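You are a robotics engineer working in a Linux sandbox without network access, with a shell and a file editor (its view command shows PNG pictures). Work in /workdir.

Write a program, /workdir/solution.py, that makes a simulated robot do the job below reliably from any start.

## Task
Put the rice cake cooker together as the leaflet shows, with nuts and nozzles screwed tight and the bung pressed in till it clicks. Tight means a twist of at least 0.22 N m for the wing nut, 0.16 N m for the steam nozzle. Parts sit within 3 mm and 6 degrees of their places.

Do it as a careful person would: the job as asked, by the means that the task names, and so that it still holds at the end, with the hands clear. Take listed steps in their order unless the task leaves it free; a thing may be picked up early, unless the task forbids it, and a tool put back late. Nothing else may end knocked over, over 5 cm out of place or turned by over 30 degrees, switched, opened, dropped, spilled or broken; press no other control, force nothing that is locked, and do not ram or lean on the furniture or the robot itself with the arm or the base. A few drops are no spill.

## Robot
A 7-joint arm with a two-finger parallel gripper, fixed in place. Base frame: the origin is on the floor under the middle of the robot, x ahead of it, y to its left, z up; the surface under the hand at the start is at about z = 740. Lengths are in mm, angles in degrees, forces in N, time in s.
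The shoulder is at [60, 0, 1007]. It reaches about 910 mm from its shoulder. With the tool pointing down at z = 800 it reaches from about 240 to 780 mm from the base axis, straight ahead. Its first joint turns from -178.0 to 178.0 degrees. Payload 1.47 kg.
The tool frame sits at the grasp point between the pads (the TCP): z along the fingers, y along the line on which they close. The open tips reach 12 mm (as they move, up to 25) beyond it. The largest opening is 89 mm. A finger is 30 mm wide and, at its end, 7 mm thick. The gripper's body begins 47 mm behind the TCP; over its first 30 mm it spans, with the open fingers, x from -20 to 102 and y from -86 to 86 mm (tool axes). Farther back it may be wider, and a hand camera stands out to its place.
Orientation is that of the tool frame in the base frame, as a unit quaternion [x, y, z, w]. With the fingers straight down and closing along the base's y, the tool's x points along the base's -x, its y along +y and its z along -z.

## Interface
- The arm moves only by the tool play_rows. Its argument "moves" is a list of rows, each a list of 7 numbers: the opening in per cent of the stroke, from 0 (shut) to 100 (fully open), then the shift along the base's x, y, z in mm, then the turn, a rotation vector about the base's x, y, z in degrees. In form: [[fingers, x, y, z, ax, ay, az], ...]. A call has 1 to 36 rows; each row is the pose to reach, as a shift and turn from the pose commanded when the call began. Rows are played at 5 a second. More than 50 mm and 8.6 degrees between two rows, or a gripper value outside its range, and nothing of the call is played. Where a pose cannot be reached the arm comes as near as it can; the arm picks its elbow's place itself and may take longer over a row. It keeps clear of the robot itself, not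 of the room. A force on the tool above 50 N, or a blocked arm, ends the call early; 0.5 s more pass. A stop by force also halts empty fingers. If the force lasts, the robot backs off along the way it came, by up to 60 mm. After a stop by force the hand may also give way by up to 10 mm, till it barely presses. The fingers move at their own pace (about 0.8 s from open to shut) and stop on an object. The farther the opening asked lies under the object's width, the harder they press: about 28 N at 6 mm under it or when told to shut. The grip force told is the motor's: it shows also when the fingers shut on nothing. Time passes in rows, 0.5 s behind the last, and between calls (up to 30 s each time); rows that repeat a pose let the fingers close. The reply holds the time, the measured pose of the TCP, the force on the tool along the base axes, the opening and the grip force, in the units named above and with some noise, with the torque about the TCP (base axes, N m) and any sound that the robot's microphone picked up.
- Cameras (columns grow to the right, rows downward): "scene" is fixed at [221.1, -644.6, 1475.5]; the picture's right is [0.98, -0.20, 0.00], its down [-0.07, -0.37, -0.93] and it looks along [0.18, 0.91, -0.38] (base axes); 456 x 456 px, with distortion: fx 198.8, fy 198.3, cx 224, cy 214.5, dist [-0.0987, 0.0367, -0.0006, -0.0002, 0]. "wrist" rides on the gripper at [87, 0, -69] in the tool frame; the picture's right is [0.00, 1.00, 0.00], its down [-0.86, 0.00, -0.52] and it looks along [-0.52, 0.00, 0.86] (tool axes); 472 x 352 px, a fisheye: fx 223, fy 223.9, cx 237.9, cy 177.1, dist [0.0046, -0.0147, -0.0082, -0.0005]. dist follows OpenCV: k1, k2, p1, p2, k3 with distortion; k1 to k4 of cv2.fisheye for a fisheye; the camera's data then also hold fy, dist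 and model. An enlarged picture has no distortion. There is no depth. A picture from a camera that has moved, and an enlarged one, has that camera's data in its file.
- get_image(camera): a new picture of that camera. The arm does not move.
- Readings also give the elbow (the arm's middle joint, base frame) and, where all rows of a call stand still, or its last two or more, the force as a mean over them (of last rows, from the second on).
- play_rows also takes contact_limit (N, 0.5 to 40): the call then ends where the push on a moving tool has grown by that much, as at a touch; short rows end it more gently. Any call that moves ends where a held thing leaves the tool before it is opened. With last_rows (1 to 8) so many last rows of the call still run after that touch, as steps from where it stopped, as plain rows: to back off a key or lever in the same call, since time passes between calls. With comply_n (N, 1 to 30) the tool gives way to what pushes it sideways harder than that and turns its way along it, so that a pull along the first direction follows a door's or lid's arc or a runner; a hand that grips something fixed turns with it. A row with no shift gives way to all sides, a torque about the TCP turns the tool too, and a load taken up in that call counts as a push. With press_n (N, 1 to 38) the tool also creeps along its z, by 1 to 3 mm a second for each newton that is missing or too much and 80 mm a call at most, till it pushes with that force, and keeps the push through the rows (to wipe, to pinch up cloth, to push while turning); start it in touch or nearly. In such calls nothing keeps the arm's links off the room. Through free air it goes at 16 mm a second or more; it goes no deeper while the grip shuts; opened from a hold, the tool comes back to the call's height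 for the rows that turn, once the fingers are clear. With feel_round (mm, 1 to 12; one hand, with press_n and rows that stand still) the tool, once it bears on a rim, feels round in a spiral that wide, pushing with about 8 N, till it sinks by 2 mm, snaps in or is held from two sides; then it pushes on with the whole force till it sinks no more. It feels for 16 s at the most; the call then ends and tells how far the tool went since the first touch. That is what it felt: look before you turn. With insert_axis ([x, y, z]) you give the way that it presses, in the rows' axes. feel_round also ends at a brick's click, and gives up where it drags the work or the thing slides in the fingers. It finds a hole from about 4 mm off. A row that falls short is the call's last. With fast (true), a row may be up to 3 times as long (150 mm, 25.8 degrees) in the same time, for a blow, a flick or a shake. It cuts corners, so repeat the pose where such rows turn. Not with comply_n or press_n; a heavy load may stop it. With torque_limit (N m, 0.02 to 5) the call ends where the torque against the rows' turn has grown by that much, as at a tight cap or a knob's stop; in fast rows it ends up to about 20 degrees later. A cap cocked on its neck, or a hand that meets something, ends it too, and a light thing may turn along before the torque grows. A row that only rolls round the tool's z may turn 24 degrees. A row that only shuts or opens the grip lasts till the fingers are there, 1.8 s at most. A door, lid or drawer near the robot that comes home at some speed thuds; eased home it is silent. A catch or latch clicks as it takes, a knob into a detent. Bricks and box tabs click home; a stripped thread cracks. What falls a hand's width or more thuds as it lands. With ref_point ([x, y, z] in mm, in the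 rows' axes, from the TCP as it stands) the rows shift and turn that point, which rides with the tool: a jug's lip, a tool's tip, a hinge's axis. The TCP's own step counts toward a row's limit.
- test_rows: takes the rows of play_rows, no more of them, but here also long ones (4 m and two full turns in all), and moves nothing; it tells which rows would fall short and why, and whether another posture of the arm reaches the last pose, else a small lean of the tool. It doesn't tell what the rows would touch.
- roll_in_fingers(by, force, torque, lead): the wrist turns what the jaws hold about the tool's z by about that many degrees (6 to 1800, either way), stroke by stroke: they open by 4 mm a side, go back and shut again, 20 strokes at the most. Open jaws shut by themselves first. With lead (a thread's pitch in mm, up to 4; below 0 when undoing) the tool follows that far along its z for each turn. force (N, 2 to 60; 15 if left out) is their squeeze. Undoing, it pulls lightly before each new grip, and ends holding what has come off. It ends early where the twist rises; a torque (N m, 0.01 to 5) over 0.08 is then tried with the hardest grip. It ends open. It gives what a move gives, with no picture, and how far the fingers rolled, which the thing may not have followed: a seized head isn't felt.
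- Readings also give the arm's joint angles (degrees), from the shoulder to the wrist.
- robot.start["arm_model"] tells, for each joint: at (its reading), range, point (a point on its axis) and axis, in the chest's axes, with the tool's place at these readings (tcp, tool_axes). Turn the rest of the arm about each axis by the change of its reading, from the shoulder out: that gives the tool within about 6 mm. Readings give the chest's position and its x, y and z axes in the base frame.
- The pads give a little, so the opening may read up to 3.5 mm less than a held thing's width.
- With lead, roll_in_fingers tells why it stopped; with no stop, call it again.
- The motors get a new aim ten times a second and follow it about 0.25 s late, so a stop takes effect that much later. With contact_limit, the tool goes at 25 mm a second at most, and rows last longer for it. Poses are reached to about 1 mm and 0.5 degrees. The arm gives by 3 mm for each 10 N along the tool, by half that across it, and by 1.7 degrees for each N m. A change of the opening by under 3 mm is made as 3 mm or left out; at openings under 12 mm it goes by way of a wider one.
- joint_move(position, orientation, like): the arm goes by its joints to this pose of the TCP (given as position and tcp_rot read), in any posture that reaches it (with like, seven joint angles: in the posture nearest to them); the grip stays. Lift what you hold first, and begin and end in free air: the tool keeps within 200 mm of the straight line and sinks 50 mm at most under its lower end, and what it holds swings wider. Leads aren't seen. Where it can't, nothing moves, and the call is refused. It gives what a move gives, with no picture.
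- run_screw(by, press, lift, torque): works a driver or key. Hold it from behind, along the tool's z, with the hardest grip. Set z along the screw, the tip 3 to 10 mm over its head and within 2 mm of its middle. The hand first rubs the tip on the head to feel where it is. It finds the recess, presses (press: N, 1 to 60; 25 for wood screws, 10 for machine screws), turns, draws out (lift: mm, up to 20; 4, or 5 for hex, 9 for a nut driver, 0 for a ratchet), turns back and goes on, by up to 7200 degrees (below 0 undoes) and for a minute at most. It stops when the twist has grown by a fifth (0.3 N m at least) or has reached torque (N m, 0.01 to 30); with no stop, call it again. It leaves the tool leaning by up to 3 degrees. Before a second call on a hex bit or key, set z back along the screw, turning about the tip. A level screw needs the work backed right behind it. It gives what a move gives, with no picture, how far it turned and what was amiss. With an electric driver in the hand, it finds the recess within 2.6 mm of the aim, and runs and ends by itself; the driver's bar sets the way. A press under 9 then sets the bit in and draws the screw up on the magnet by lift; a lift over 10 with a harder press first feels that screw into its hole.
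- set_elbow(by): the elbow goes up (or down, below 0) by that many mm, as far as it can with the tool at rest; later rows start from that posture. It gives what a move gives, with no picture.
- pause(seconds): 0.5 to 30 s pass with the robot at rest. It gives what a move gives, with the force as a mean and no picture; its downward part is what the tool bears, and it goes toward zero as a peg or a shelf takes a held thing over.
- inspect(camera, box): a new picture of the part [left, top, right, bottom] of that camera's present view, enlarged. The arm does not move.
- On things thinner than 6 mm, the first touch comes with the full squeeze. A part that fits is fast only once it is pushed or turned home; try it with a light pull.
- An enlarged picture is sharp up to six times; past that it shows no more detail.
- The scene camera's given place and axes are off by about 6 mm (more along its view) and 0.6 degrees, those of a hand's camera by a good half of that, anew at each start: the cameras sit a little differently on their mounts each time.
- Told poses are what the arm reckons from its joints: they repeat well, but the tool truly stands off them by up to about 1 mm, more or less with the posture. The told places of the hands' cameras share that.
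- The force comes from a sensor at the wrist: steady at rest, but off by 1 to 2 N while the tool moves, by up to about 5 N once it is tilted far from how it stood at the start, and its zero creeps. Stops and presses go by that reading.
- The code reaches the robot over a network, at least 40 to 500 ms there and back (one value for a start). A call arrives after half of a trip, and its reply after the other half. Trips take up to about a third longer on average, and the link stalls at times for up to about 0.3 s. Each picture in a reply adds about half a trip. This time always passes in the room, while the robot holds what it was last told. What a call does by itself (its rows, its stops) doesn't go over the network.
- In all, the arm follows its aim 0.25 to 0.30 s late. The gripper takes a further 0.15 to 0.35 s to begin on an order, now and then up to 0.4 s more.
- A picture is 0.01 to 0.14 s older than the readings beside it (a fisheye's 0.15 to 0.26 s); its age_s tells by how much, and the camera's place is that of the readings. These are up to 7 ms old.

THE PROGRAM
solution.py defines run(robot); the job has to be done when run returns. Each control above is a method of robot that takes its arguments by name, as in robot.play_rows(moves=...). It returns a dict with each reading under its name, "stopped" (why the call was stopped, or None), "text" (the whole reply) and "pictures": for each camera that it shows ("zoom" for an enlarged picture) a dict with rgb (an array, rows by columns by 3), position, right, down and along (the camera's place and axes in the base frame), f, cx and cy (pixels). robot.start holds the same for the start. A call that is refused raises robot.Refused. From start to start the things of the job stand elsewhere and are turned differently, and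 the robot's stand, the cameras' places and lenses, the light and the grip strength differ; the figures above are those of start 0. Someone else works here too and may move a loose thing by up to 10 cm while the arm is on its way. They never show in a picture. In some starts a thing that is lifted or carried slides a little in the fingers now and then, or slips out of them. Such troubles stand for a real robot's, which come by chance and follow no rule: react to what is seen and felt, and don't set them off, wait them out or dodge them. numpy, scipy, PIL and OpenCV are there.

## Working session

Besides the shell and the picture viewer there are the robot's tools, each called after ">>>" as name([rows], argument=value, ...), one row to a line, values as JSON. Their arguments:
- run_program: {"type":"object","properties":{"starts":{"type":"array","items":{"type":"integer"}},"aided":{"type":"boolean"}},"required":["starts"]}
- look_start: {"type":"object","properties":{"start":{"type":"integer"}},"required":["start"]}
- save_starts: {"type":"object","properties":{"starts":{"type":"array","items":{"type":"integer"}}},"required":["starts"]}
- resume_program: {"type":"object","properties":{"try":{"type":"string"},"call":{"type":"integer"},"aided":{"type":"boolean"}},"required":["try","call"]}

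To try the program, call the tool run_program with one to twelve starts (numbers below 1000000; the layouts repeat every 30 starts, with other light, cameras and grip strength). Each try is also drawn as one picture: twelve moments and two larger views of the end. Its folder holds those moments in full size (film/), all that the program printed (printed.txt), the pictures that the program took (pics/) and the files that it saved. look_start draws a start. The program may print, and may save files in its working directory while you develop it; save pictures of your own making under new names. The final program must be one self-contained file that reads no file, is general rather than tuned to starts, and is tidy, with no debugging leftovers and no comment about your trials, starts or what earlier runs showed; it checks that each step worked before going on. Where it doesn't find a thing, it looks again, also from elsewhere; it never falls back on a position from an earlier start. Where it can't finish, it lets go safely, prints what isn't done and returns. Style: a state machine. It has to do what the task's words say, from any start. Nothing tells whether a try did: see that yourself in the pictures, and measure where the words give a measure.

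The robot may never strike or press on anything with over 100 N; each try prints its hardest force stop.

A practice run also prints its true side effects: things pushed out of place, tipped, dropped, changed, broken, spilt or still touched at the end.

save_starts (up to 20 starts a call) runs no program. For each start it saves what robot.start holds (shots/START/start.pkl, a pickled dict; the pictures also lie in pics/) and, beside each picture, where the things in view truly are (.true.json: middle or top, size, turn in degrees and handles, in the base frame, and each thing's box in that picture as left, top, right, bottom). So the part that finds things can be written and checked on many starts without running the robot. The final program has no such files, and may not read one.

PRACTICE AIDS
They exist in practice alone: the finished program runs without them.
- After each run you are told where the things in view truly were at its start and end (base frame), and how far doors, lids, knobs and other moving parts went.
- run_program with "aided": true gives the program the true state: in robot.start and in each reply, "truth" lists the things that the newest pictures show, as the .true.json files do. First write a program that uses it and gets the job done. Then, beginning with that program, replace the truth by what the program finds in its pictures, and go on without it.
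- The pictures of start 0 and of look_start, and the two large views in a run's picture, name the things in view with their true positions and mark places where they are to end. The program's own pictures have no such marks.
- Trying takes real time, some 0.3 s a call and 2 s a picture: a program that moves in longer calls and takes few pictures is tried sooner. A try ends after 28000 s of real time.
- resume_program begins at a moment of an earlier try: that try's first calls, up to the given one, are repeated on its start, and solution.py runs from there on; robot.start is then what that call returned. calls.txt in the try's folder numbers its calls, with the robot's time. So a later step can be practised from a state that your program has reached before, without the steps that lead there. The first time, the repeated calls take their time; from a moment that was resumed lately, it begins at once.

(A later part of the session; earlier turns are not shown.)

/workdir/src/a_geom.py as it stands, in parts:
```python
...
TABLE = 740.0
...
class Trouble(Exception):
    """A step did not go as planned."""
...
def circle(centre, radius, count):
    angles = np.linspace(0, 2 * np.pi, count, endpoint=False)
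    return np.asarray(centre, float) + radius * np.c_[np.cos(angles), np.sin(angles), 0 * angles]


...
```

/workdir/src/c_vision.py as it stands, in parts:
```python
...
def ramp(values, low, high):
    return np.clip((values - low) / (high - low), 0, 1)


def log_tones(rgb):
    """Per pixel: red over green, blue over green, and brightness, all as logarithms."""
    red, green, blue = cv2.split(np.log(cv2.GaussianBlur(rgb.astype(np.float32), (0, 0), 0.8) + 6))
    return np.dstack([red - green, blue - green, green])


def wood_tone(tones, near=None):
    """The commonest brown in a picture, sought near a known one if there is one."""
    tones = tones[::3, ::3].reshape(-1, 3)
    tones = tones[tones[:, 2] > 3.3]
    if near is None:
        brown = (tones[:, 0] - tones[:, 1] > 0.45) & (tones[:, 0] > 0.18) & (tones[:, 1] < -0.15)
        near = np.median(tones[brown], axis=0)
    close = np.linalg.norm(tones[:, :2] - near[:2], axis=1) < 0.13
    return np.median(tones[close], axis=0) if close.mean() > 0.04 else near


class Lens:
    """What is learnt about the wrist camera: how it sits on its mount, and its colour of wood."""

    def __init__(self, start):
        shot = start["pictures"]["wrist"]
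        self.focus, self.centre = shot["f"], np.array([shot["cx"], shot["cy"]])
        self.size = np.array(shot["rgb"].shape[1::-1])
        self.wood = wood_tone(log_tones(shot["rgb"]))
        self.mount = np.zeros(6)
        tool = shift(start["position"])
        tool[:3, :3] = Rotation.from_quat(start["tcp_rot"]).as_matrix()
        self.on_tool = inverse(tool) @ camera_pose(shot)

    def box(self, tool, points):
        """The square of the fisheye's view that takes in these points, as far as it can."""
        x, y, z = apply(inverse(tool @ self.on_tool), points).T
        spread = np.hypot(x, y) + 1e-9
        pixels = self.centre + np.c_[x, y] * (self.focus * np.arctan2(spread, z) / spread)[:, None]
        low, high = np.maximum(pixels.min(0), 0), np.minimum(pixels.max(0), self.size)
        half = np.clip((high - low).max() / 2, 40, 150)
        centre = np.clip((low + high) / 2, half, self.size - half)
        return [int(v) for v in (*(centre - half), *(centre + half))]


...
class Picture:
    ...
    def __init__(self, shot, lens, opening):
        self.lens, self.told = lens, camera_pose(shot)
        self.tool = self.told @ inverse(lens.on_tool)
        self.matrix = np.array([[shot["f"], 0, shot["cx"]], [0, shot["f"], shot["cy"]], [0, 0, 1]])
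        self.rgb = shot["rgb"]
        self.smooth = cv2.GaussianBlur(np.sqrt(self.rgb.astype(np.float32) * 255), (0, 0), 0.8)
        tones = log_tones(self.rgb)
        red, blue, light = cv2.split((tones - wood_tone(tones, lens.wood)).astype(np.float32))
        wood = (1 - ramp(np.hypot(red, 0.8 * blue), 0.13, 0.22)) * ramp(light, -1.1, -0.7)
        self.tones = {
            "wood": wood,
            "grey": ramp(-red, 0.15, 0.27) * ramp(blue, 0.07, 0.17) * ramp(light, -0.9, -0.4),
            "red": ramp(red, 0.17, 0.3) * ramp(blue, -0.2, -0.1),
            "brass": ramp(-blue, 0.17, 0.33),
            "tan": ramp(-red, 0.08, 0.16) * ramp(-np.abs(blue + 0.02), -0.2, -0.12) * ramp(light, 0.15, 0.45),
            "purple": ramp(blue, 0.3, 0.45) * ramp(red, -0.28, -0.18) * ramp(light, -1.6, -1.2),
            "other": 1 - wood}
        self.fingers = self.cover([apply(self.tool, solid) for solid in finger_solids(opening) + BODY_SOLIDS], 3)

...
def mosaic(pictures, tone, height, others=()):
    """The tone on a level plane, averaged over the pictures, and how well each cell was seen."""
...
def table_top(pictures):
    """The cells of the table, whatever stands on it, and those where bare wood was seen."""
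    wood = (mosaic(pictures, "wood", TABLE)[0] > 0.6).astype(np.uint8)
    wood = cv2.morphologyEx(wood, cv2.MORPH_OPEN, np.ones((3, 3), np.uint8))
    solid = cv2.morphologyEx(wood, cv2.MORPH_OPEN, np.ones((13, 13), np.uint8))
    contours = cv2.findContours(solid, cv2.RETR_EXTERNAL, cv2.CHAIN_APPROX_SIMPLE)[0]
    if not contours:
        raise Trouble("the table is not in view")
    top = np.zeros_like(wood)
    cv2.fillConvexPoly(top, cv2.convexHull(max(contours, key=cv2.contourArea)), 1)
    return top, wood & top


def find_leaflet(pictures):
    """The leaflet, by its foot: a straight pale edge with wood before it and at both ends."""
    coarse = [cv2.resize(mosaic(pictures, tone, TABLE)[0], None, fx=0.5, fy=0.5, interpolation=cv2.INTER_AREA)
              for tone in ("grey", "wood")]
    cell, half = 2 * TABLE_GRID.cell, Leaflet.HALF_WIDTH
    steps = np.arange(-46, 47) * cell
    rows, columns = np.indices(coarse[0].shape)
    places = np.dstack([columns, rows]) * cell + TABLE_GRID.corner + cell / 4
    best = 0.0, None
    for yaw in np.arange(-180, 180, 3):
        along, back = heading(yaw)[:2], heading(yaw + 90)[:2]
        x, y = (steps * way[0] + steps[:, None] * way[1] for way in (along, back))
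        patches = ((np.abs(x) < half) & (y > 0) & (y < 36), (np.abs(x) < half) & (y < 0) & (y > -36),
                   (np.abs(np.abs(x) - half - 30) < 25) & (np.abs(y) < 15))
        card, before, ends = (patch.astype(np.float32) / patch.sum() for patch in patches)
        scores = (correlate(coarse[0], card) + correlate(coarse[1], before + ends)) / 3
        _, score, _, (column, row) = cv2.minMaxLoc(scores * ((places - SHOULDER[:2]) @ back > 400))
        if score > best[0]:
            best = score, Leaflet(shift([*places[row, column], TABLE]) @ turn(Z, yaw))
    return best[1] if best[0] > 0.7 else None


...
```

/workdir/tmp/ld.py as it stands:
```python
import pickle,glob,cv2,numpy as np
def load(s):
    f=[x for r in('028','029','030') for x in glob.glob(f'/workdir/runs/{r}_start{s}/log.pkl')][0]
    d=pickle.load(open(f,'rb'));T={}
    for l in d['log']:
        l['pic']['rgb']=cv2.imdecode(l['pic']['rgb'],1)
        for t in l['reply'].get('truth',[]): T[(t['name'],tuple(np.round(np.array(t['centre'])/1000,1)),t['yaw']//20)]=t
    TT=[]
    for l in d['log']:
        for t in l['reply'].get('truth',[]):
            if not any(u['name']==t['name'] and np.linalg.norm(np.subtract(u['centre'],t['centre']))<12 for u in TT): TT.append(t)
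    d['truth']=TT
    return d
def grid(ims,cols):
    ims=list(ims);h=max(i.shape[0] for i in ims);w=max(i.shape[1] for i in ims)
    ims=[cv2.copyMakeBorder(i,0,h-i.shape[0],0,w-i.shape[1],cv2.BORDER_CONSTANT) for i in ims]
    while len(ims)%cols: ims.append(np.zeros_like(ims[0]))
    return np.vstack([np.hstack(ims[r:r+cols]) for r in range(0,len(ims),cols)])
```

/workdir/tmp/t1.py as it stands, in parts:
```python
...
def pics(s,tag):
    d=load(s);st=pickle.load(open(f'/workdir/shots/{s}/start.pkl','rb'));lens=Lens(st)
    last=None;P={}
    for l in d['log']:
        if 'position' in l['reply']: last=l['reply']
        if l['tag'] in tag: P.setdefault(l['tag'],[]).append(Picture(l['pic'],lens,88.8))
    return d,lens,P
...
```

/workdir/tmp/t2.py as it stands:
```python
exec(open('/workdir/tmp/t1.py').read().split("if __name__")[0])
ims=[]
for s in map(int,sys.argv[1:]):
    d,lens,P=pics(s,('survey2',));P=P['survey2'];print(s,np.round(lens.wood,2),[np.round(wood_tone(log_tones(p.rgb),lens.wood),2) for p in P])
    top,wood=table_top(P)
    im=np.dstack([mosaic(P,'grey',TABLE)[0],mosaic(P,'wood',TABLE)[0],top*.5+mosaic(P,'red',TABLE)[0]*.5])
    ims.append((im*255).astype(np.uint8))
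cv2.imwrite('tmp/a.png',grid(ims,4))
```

View /workdir/tmp/a.png

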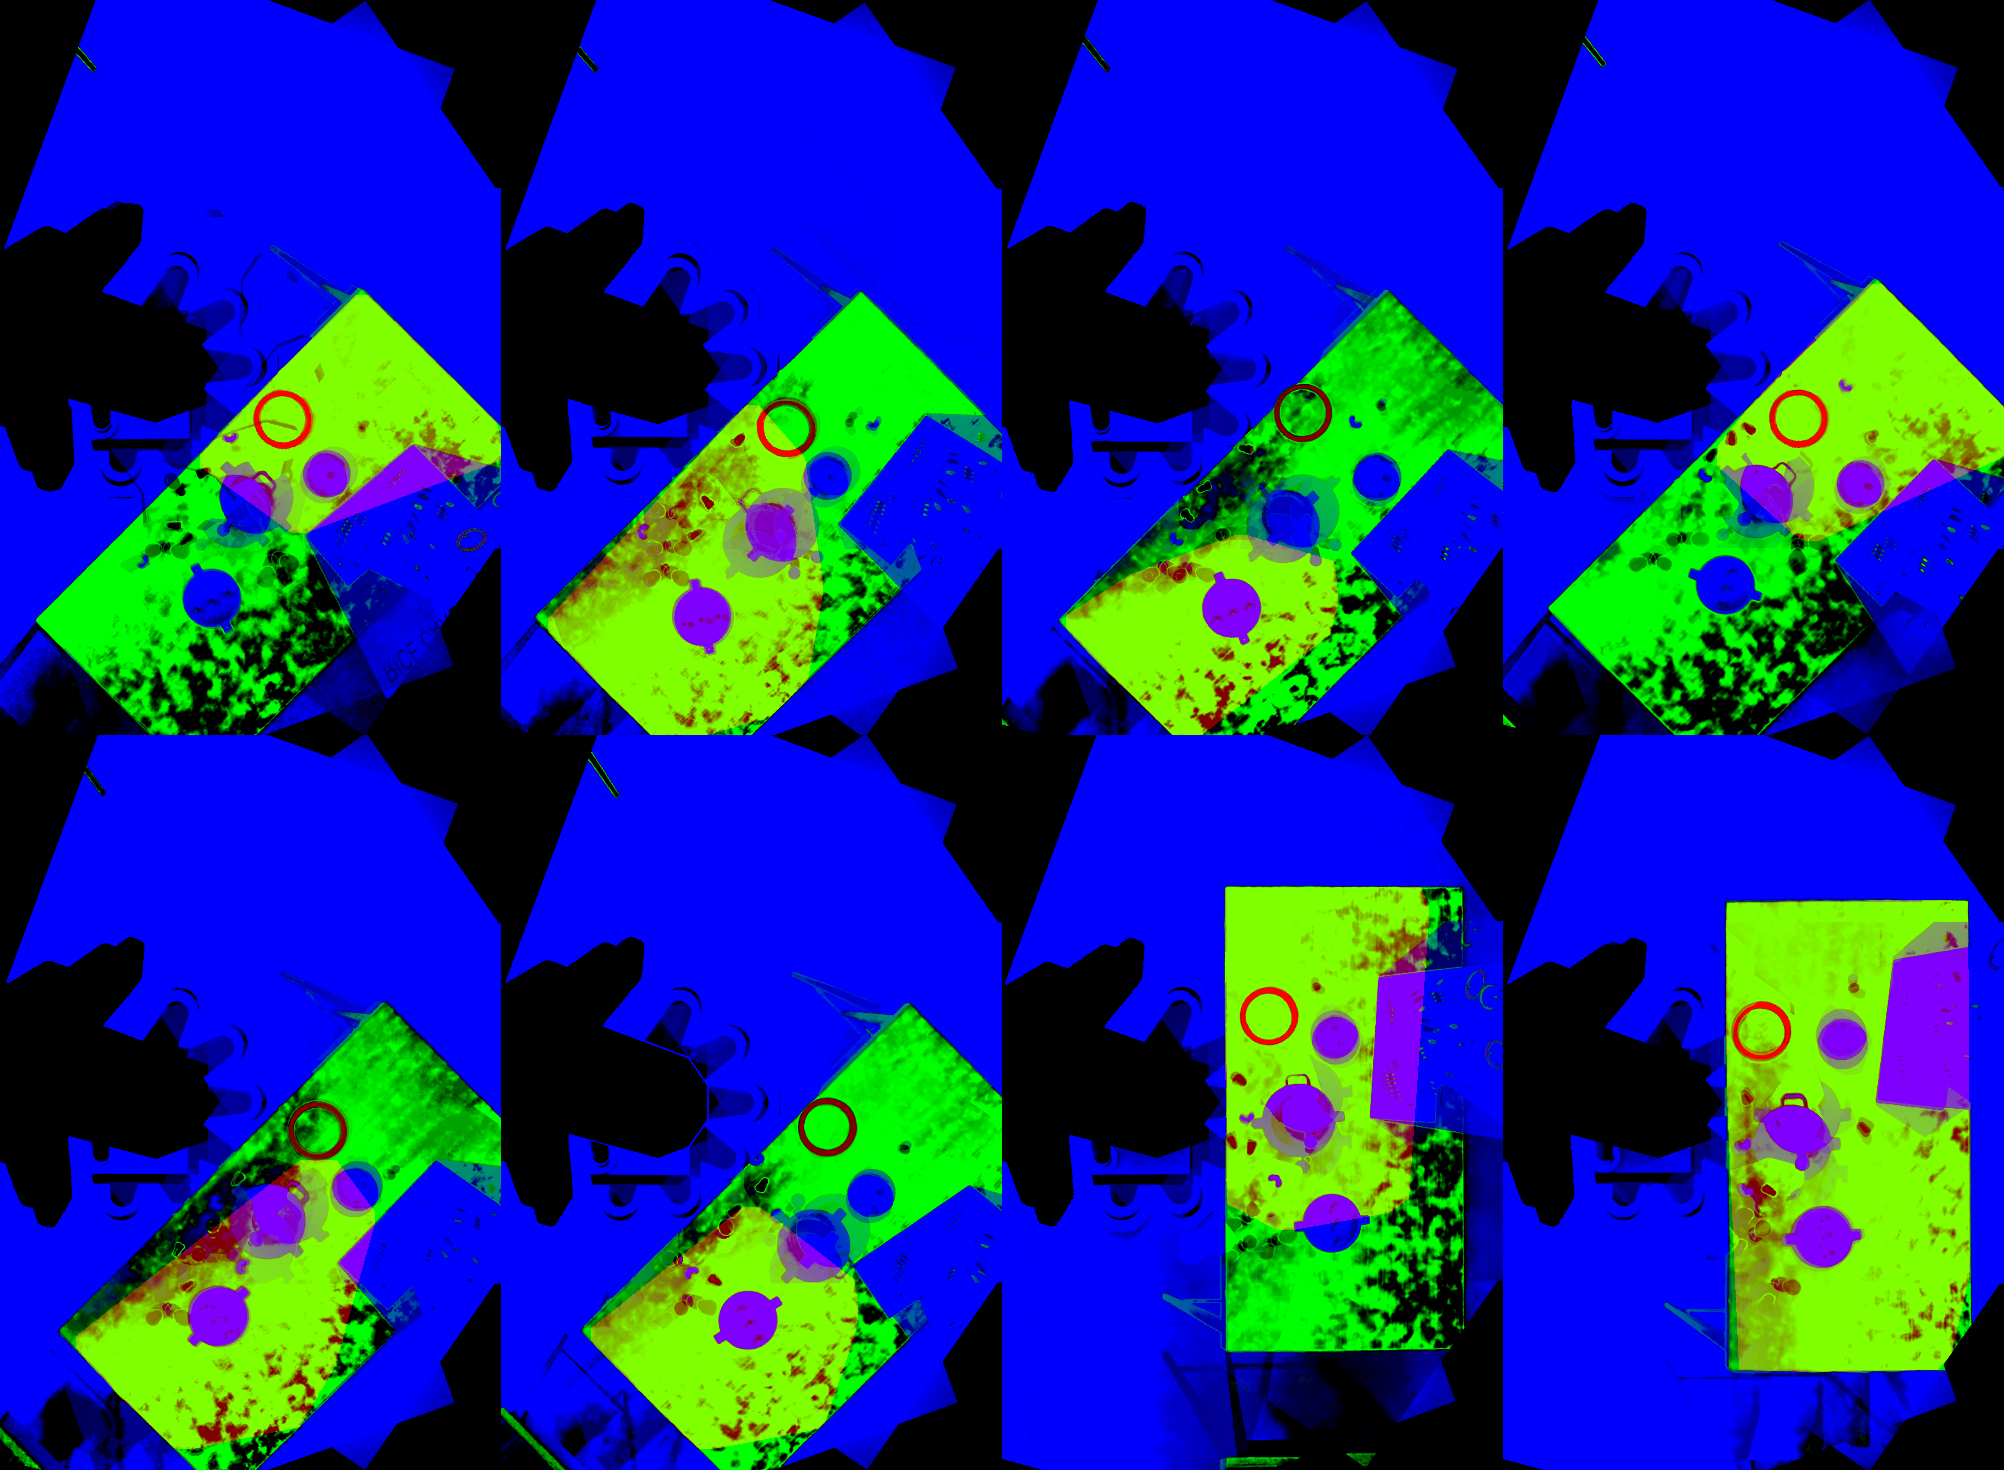

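```bash
cd /workdir; cat > tmp/t3.py <<'E'
exec(open('/workdir/tmp/t1.py').read().split("if __name__")[0])
ims=[]
for s in (1,5,6,7,10,13,16,17):
    d,lens,P=pics(s,('survey2',));P=P['survey2']
    H=0
    for p in P:
        t=log_tones(p.rgb);t=t-lens.wood;m=(p.fingers==0)&(t[...,2]>-1.2)
        H=H+np.histogram2d(-t[m][:,1],t[m][:,0],bins=(225,160),range=((-.8,1.0),(-.64,.64)))[0]
    im=cv2.applyColorMap((np.log1p(H)/np.log(3000)*255).clip(0,255).astype(np.uint8),cv2.COLORMAP_TURBO);im=cv2.resize(im,None,fx=2.5,fy=2.5,interpolation=0)
    for v in np.arange(-.6,1,.2):
        im[int((v+.8)/1.8*562),::3]=255
        if v<.62: im[::3,int((v+.64)/1.28*400)]=255
    cv2.circle(im,(200,250),4,(255,255,255),-1)
    ims.append(im)
cv2.imwrite('tmp/a.png',grid(ims,4))
E
python tmp/t3.py
```

```text
(no output)
```

View /workdir/tmp/a.png

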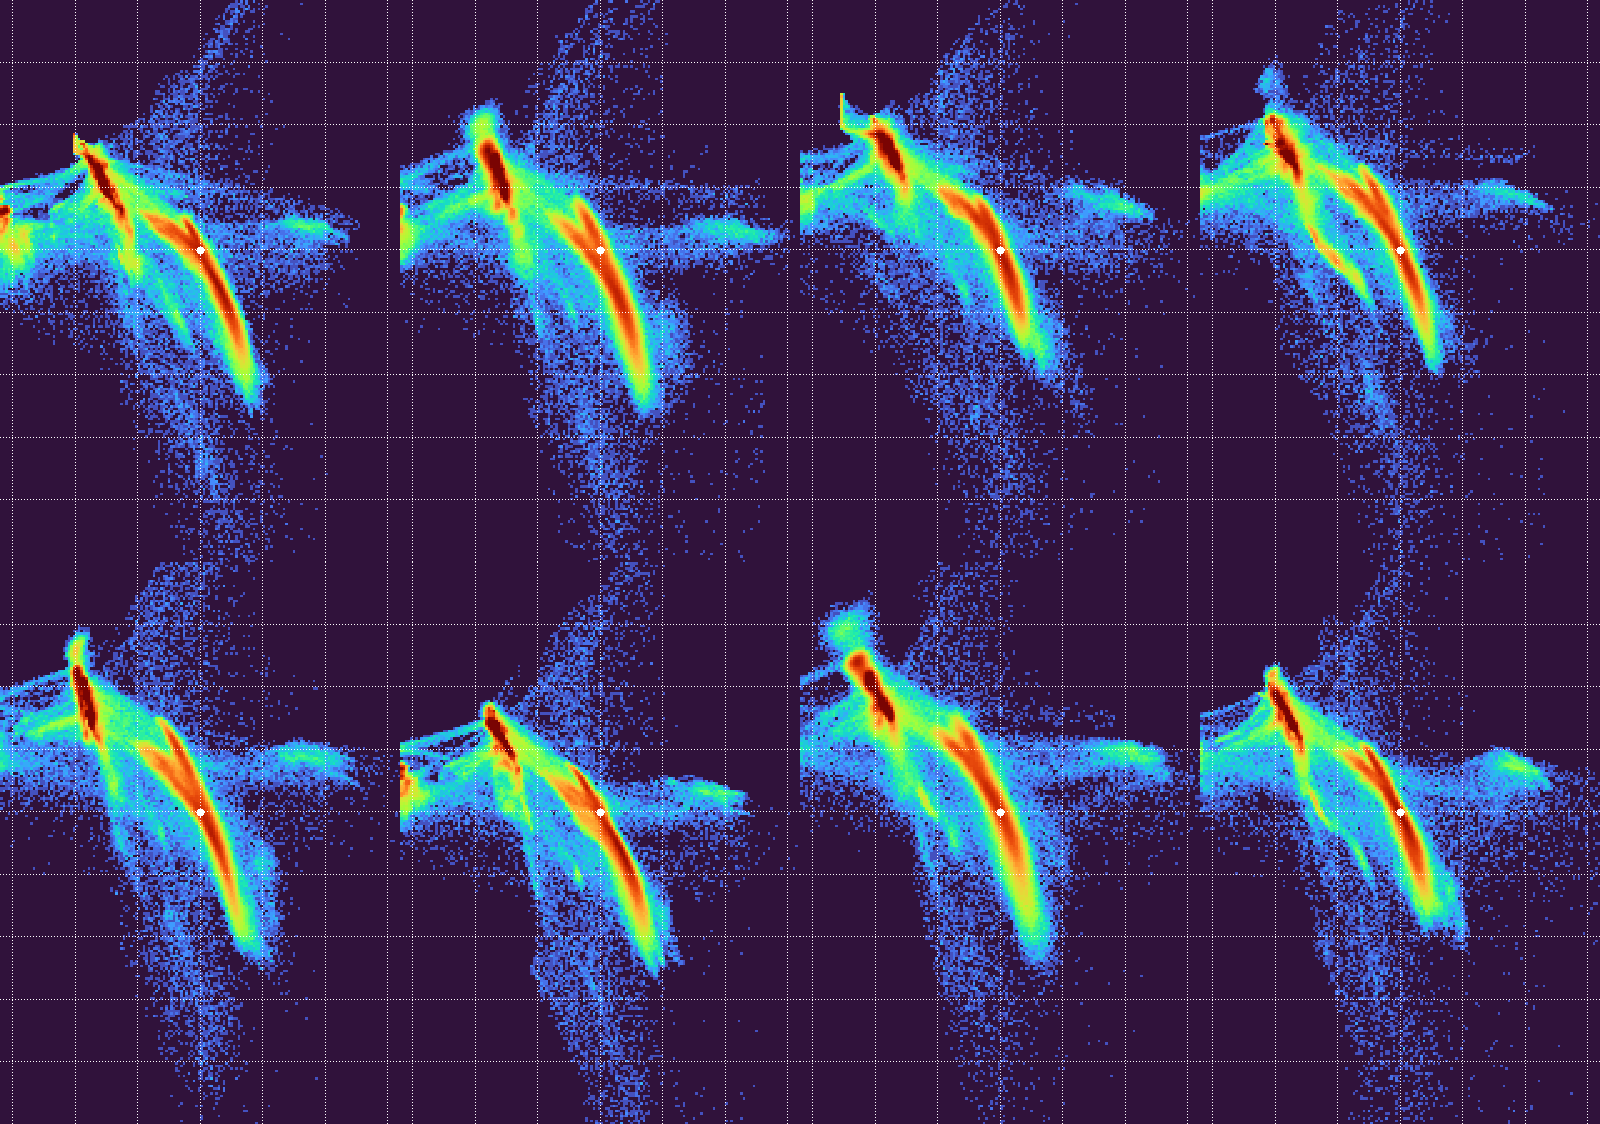

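```bash
cd /workdir; python - <<'E'
s=open('src/c_vision.py').read()
a=s.index('def log_tones');b=s.index('class Lens')
s=s[:a]+'''def log_tones(rgb):
    """Per pixel: warmth (red against green), yellowness and brightness, all as logarithms."""
    red, green, blue = cv2.split(np.log(cv2.GaussianBlur(rgb.astype(np.float32), (0, 0), 0.8) + 6))
    return np.dstack([red - green + 0.35 * (blue - green), green - blue, green])


def colour_balance(rgb):
    """The camera's white, sought from the gripper's pale body on, and its gain, from the wood's warmth."""
    tones = log_tones(rgb)
    middle = rgb.shape[1] // 2
    white = np.median(tones[-14:, middle - 60:middle + 60, :2], axis=(0, 1))
    tones = tones[tones[..., 2] > 3.9][:, :2]
    for _ in range(3):
        white = np.median(tones[np.linalg.norm((tones - white) / (0.07, 0.2), axis=1) < 1], axis=0)
    warm, yellow = (tones - white).T
    return white, np.median(warm[(warm > 0.12) & (warm < 0.45) & (yellow > 0.2)]) / 0.24


'''+s[b:]
s=s.replace('''        self.wood = wood_tone(log_tones(shot["rgb"]))
''','''        self.white, self.gain = colour_balance(shot["rgb"])
''').replace("how it sits on its mount, and its colour of wood","how it sits on its mount, and its colour cast")
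a=s.index('        tones = log_tones(self.rgb)');b=s.index('        self.fingers = ')
s=s[:a]+'''        warm, yellow, light = cv2.split(log_tones(self.rgb))
        warm, yellow = (warm - lens.white[0]) / lens.gain, (yellow - lens.white[1]) / lens.gain
        wood = ramp(warm, 0.06, 0.13) * ramp(-warm, -0.44, -0.36) * ramp(yellow, -0.06, 0.02) * ramp(-yellow, -1.05, -0.85)
        light -= np.median(light[wood > 0.9]) if wood.mean() > 0.05 else 4.4
        wood *= ramp(light, -1.2, -0.8)
        self.tones = {
            "wood": wood,
            "other": 1 - wood,
            "grey": ramp(-warm, -0.12, -0.06) * ramp(warm, -0.24, -0.16) * ramp(-yellow, -0.24, -0.14) * ramp(light, -0.9, -0.4),
            "red": ramp(warm, 0.38, 0.5) * ramp(yellow, -0.1, 0),
            "brass": np.maximum(ramp(-warm, -0.17, -0.1) * ramp(yellow, 0.3, 0.45), ramp(yellow, 0.85, 1.05)),
            "tan": ramp(-warm, -0.14, -0.08) * ramp(yellow, 0.12, 0.2) * ramp(-yellow, -0.6, -0.45) * ramp(light, 0, 0.3),
            "purple": ramp(warm, 0.08, 0.16) * ramp(-yellow, 0.05, 0.2) * ramp(light, -1.7, -1.3)}
        self.tones = {name: layer.astype(np.float32) for name, layer in self.tones.items()}
'''+s[b:]
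a=s.index('    solid = cv2.morphologyEx(wood');b=s.index('def find_leaflet')
s=s[:a]+'''    broad = cv2.morphologyEx(wood, cv2.MORPH_OPEN, np.ones((9, 9), np.uint8))
    count, labels, stats, _ = cv2.connectedComponentsWithStats(cv2.dilate(broad, np.ones((41, 41), np.uint8)))
    if count < 2:
        raise Trouble("the table is not in view")
    cells = cv2.findNonZero(broad * (labels == 1 + np.argmax(stats[1:, cv2.CC_STAT_AREA])))
    top = np.zeros_like(wood)
    cv2.fillConvexPoly(top, cv2.convexHull(cells), 1)
    return top, wood & top


'''+s[b:]
open('src/c_vision.py','w').write(s)
s=open('tmp/t2.py').read()
s=s.replace("np.round(lens.wood,2),[np.round(wood_tone(log_tones(p.rgb),lens.wood),2) for p in P]","np.round(lens.white,2),round(lens.gain,2)").replace("mosaic(P,'wood',TABLE)[0],top*.5+mosaic(P,'red',TABLE)[0]*.5","mosaic(P,'wood',TABLE)[0]*.7+mosaic(P,'tan',TABLE+20)[0]*.3,top*.3+mosaic(P,'brass',TABLE+10)[0]*.7")
open('tmp/t2.py','w').write(s)
E
python tmp/t1.py $(seq 0 2 19) > tmp/o1 & python tmp/t1.py $(seq 1 2 19) > tmp/o2; wait; sort -n tmp/o1 tmp/o2
```

```text
0: leaflet [ 3. -5.] -1 | drum 0.89 5 -1.0 | seal 0.97 2 None | lid 0.77 4 0.0 | spla 0.97 3 None | tube [1, 1, 2][0.62, 0.55, 0.53] | zzle [3, 1, 6][0.8, 0.79, 0.76, 0.45, 0.41, 0.31] | bung [2][0.81, 0.12, 0.12, 0.11] |  nut [4, 4][0.72, 0.63, 0.28, 0.25, 0.25] 8.6s
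1: leaflet [ 1. -2.] -1 | drum 0.86 1 -1.0 | seal 0.97 4 None | lid 0.88 4 -1.0 | spla 0.97 3 None | tube [3, 2, 2][0.63, 0.61, 0.58, 0.54] | zzle [1, 1, 1][0.74, 0.66, 0.54, 0.36, 0.17, 0.15] | bung [2][0.82, 0.17, 0.12, 0.11] |  nut [0, 1][0.78, 0.77, 0.31, 0.3, 0.27] 9.2s
2: leaflet [ 5. -4.] 1 | drum 0.86 2 1.0 | seal 0.96 4 None | lid 0.66 502 77.0 | spla 0.53 480 None | tube [5, 1, 4][0.56, 0.51, 0.49] | zzle [5, 4, 6][0.78, 0.68, 0.58, 0.43, 0.31, 0.18] | bung [3][0.66, 0.14, 0.11, 0.03] |  nut [4, 2][0.64, 0.61, 0.47, 0.43, 0.43] 8.5s
3: leaflet [-2.  4.] 1 | drum 0.73 3 1.0 | seal 0.70 6 None | lid 0.78 1 0.0 | spla 0.88 1 None | tube [6, 6, 6][0.68, 0.66, 0.66, 0.65, 0.6] | zzle [8, 10, 6][0.8, 0.71, 0.66, 0.49, 0.46, 0.39] | bung [6, 180)][0.66, 0.12, 0.11, 0.09] |  nut [8, 9][0.76, 0.73, 0.3, 0.27, 0.25] 9.1s
4: leaflet [ 3. -1.] -2 | drum 0.83 6 1.0 | seal 0.93 5 None | lid 0.82 4 -1.0 | spla 0.95 5 None | tube [4, 6][0.64, 0.6, 0.6] | zzle [5, 5, 3][0.76, 0.76, 0.75, 0.36, 0.14, 0.12] | bung [4][0.86, 0.35, 0.33, 0.07] |  nut [6, 4][0.7, 0.67, 0.58, 0.54, 0.29] 9.3s
5: leaflet [ 8. -3.] -2 | drum 0.88 7 1.0 | seal 0.96 8 None | lid 0.78 6 0.0 | spla 0.95 7 None | tube [6, 6, 4][0.69, 0.59, 0.53] | zzle [10, 7, 6][0.79, 0.66, 0.65, 0.38, 0.14, 0.13] | bung [7][0.7, 0.18, 0.16, 0.15] |  nut [6, 9][0.7, 0.66, 0.3, 0.27, 0.23] 8.6s
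6: leaflet [-5.  0.] 0 | drum 0.87 4 0.0 | seal 0.97 5 None | lid 0.78 3 0.0 | spla 0.95 5 None | tube [5, 5, 4][0.52, 0.49, 0.48] | zzle [6, 6, 3][0.78, 0.75, 0.65, 0.27, 0.15, 0.15] | bung [5][0.64, 0.08] |  nut [4, 3][0.76, 0.63, 0.33, 0.28, 0.27] 8.1s
7: leaflet [-1.  3.] 1 | drum 0.89 2 0.0 | seal 0.77 4 None | lid 0.87 3 0.0 | spla 0.99 4 None | tube [5, 3][0.73, 0.6] | zzle [3, 2, 2][0.73, 0.72, 0.67, 0.39, 0.35, 0.31] | bung [1, 180)][0.79, 0.32, 0.32] |  nut [2, 1][0.71, 0.63, 0.48, 0.4, 0.3] 6.4s
8: leaflet [6. 0.] 0 | drum 0.89 0 1.0 | seal 0.98 1 None | lid 0.79 1 1.0 | spla 0.96 2 None | tube [5, 3, 2][0.66, 0.59, 0.54] | zzle [2, 3, 3][0.82, 0.74, 0.7, 0.49, 0.3, 0.15] | bung [1][0.77, 0.13, 0.12, 0.1] |  nut [0, 2][0.75, 0.69, 0.39, 0.34, 0.31] 8.4s
9: leaflet True | drum 0.88 4 -1.0 | seal 0.97 4 None | lid 0.81 3 0.0 | spla 0.95 4 None | tube [3, 4, 5][0.62, 0.61, 0.6, 0.58, 0.55] | zzle [4, 3, 3][0.83, 0.73, 0.67, 0.53, 0.44, 0.37] | bung [4][0.76, 0.11, 0.1, 0.07] |  nut [4, 4][0.73, 0.65, 0.32, 0.31, 0.28] 9.7s
10: leaflet [8. 6.] 2 | drum 0.89 4 0.0 | seal 0.91 4 None | lid 0.83 5 0.0 | spla 0.93 6 None | tube [6, 6, 6][0.64, 0.64, 0.63, 0.59, 0.57] | zzle [4, 4, 6][0.76, 0.7, 0.66, 0.42, 0.39, 0.15] | bung [6][0.72, 0.14, 0.12, 0.06] |  nut [5, 5][0.72, 0.7, 0.38, 0.33, 0.28] 9.7s
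11: leaflet [ 0. -7.] 2 | drum 0.90 5 -1.0 | seal 0.97 4 None | lid 0.85 5 1.0 | spla 0.95 6 None | tube [8, 4, 8][0.69, 0.64, 0.64, 0.55] | zzle [5, 6, 2][0.79, 0.76, 0.73, 0.35, 0.16, 0.15] | bung [4][0.71, 0.11, 0.11, 0.07] |  nut [4, 4][0.74, 0.74, 0.29, 0.28, 0.28] 8.3s
12: leaflet [ 5. -3.] -1 | drum 0.88 1 0.0 | seal 0.98 2 None | lid 0.87 0 1.0 | spla 0.97 2 None | tube [5, 4, 4][0.67, 0.65, 0.57] | zzle [3, 2, 2][0.72, 0.72, 0.71, 0.42, 0.39, 0.33] | bung [2][0.79, 0.12, 0.1, 0.09] |  nut [2, 1][0.76, 0.72, 0.31, 0.28, 0.28] 8.1s
13: leaflet [1. 2.] 1 | drum 0.89 1 -1.0 | seal 0.96 2 None | lid 0.87 1 1.0 | spla 0.96 2 None | tube [4, 5, 3][0.58, 0.54, 0.54] | zzle [4, 2, 4][0.76, 0.76, 0.71, 0.35, 0.14, 0.12] | bung [2][0.79, 0.09, 0.06, 0.06] |  nut [2, 3][0.72, 0.7, 0.38, 0.33, 0.27] 8.1s
14: leaflet [-5. -1.] 0 | drum 0.85 4 -0.0 | seal 0.95 3 None | lid 0.77 3 -0.0 | spla 0.92 5 None | tube [1, 4, 1][0.67, 0.65, 0.63, 0.6, 0.57] | zzle [2, 2, 4][0.76, 0.74, 0.65, 0.37, 0.11, 0.11] | bung [2][0.78, 0.12, 0.09, 0.09] |  nut [4, 4][0.74, 0.73, 0.25, 0.25, 0.24] 9.9s
15: leaflet False | drum 0.26 723 -128.0 | seal 0.05 931 None | lid 0.18 669 50.0 | spla 0.17 1069 None | tube [66][0.42, 0.25, 0.25, 0.24, 0.19, 0.15] | zzle [][0.29] | bung [][] |  nut [778, 551, -90)][0.43, 0.35, 0.32, 0.26, 0.25] 8.6s
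16: leaflet [ 8. -3.] 1 | drum 0.87 2 1.0 | seal 0.96 3 None | lid 0.84 2 0.0 | spla 0.95 4 None | tube [2, 6, 2][0.68, 0.66, 0.57] | zzle [1, 4, 2][0.75, 0.67, 0.66, 0.37, 0.34, 0.33] | bung [3][0.7, 0.11, 0.11, 0.09] |  nut [2, 4][0.67, 0.64, 0.3, 0.29, 0.26] 7.7s
17: leaflet [4. 5.] -1 | drum 0.85 3 0.0 | seal 0.96 5 None | lid 0.83 5 1.0 | spla 0.94 3 None | tube [5, 4][0.69, 0.63] | zzle [3, 1, 3][0.81, 0.78, 0.7, 0.42, 0.36, 0.35] | bung [3][0.73, 0.34, 0.31, 0.1] |  nut [5, 2][0.71, 0.56, 0.3, 0.28, 0.27] 6.7s
18: leaflet [1. 4.] -2 | drum 0.88 3 179.0 | seal 0.96 5 None | lid 0.83 3 0.0 | spla 0.95 6 None | tube [1, 5, 3][0.7, 0.66, 0.64, 0.63, 0.57] | zzle [5, 3, 2][0.81, 0.81, 0.74, 0.46, 0.43, 0.36] | bung [4][0.69, 0.13, 0.1, 0.08] |  nut [5, 4][0.76, 0.75, 0.27, 0.27, 0.26] 9.3s
19: leaflet [2. 6.] 1 | drum 0.89 4 -1.0 | seal 0.98 3 None | lid 0.67 541 -61.0 | spla 0.52 539 None | tube [9, 5, 3][0.6, 0.55, 0.55] | zzle [2, 3, 5][0.79, 0.73, 0.73, 0.31, 0.24, 0.06] | bung [4][0.74, 0.12, 0.11, 0.1] |  nut [4, 300][0.73, 0.44, 0.42, 0.37, 0.27] 8.1s
```

```bash
cd /workdir; cat > tmp/t4.py <<'E'
exec(open('/workdir/tmp/t1.py').read().split("if __name__")[0])
ims=[]
for s in range(20):
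    st=pickle.load(open(f'/workdir/shots/{s}/start.pkl','rb'));rgb=st['pictures']['wrist']['rgb'];t=log_tones(rgb)
    d=load(s);P=[l['pic']['rgb'] for l in d['log'] if l['tag']=='survey2']
    fl=min(P,key=lambda p:np.median(log_tones(p)[:300,:,0]))
    print(s,np.round(np.median(t[-14:,176:296],axis=(0,1)),2),[np.round(x,2) for x in colour_balance(rgb)],'floor',np.round(np.median(log_tones(fl)[:300],axis=(0,1)),2),'body',np.round(np.median(log_tones(P[2])[-8:,180:290],axis=(0,1)),2))
E
python tmp/t4.py
```

```text
0 [0.01 0.05 5.21] [array([-0.  ,  0.05], dtype=float32), np.float32(1.03)] floor [-0.    0.03  4.98] body [-0.01 -0.    5.24]
1 [0.04 0.08 5.04] [array([0.04, 0.12], dtype=float32), np.float32(1.01)] floor [0.03 0.24 4.82] body [0.03 0.13 5.02]
2 [-0.02  0.05  4.92] [array([-0.02,  0.01], dtype=float32), np.float32(1.02)] floor [-0.03 -0.04  4.78] body [-0.03 -0.05  4.28]
3 [0.01 0.03 5.2 ] [array([0.01, 0.04], dtype=float32), np.float32(1.03)] floor [0.01 0.01 5.  ] body [ 0.   -0.04  5.28]
4 [0.   0.04 5.16] [array([0.  , 0.05], dtype=float32), np.float32(1.04)] floor [-0.    0.04  4.71] body [-0.04  0.05  4.83]
5 [-0.02  0.02  5.09] [array([-0.02,  0.02], dtype=float32), np.float32(1.02)] floor [-0.02  0.21  4.76] body [-0.04 -0.03  5.2 ]
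6 [0.08 0.19 5.1 ] [array([0.09, 0.2 ], dtype=float32), np.float32(0.99)] floor [0.09 0.28 4.78] body [0.09 0.19 4.85]
7 [ 0.06 -0.08  5.16] [array([0.05, 0.03], dtype=float32), np.float32(1.09)] floor [0.05 0.04 5.4 ] body [ 0.04 -0.    5.43]
8 [-0.01  0.03  5.19] [array([-0.01,  0.02], dtype=float32), np.float32(1.04)] floor [-0.01  0.02  4.87] body [-0.04  0.06  4.83]
9 [ 0.01 -0.01  4.86] [array([ 0.01, -0.03], dtype=float32), np.float32(1.06)] floor [ 0.02 -0.07  4.66] body [ 0.01 -0.11  4.89]
10 [0.03 0.06 4.96] [array([0.03, 0.05], dtype=float32), np.float32(1.02)] floor [0.03 0.19 4.61] body [ 0.03 -0.01  5.16]
11 [0.01 0.09 5.24] [array([0.01, 0.12], dtype=float32), np.float32(1.0)] floor [0.01 0.11 4.91] body [0.02 0.08 4.97]
12 [-0.01 -0.    5.28] [array([-0.01,  0.02], dtype=float32), np.float32(0.98)] floor [-0.01  0.01  4.76] body [-0.06  0.02  4.93]
13 [0.01 0.09 5.02] [array([-0.01,  0.08], dtype=float32), np.float32(1.04)] floor [-0.01  0.07  4.89] body [-0.02  0.02  5.3 ]
14 [-0.03  0.03  5.25] [array([-0.03,  0.04], dtype=float32), np.float32(1.0)] floor [-0.03  0.01  5.  ] body [-0.04 -0.    5.21]
15 [-0.26  0.22  4.91] [array([-0.26,  0.23], dtype=float32), np.float32(1.41)] floor [0.07 0.23 4.85] body [0.09 0.06 4.13]
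16 [-0.01  0.04  5.02] [array([-0.01,  0.01], dtype=float32), np.float32(1.06)] floor [-0.02 -0.06  4.56] body [-0.04 -0.02  4.44]
17 [0.06 0.11 5.13] [array([0.06, 0.12], dtype=float32), np.float32(1.06)] floor [0.06 0.11 4.89] body [0.04 0.02 5.16]
18 [-0.04 -0.03  5.34] [array([-0.04, -0.  ], dtype=float32), np.float32(0.99)] floor [-0.05 -0.04  5.02] body [-0.05 -0.01  5.36]
19 [0.02 0.01 5.31] [array([0.03, 0.02], dtype=float32), np.float32(1.04)] floor [ 0.03 -0.01  4.96] body [ 0.01 -0.04  5.33]
```

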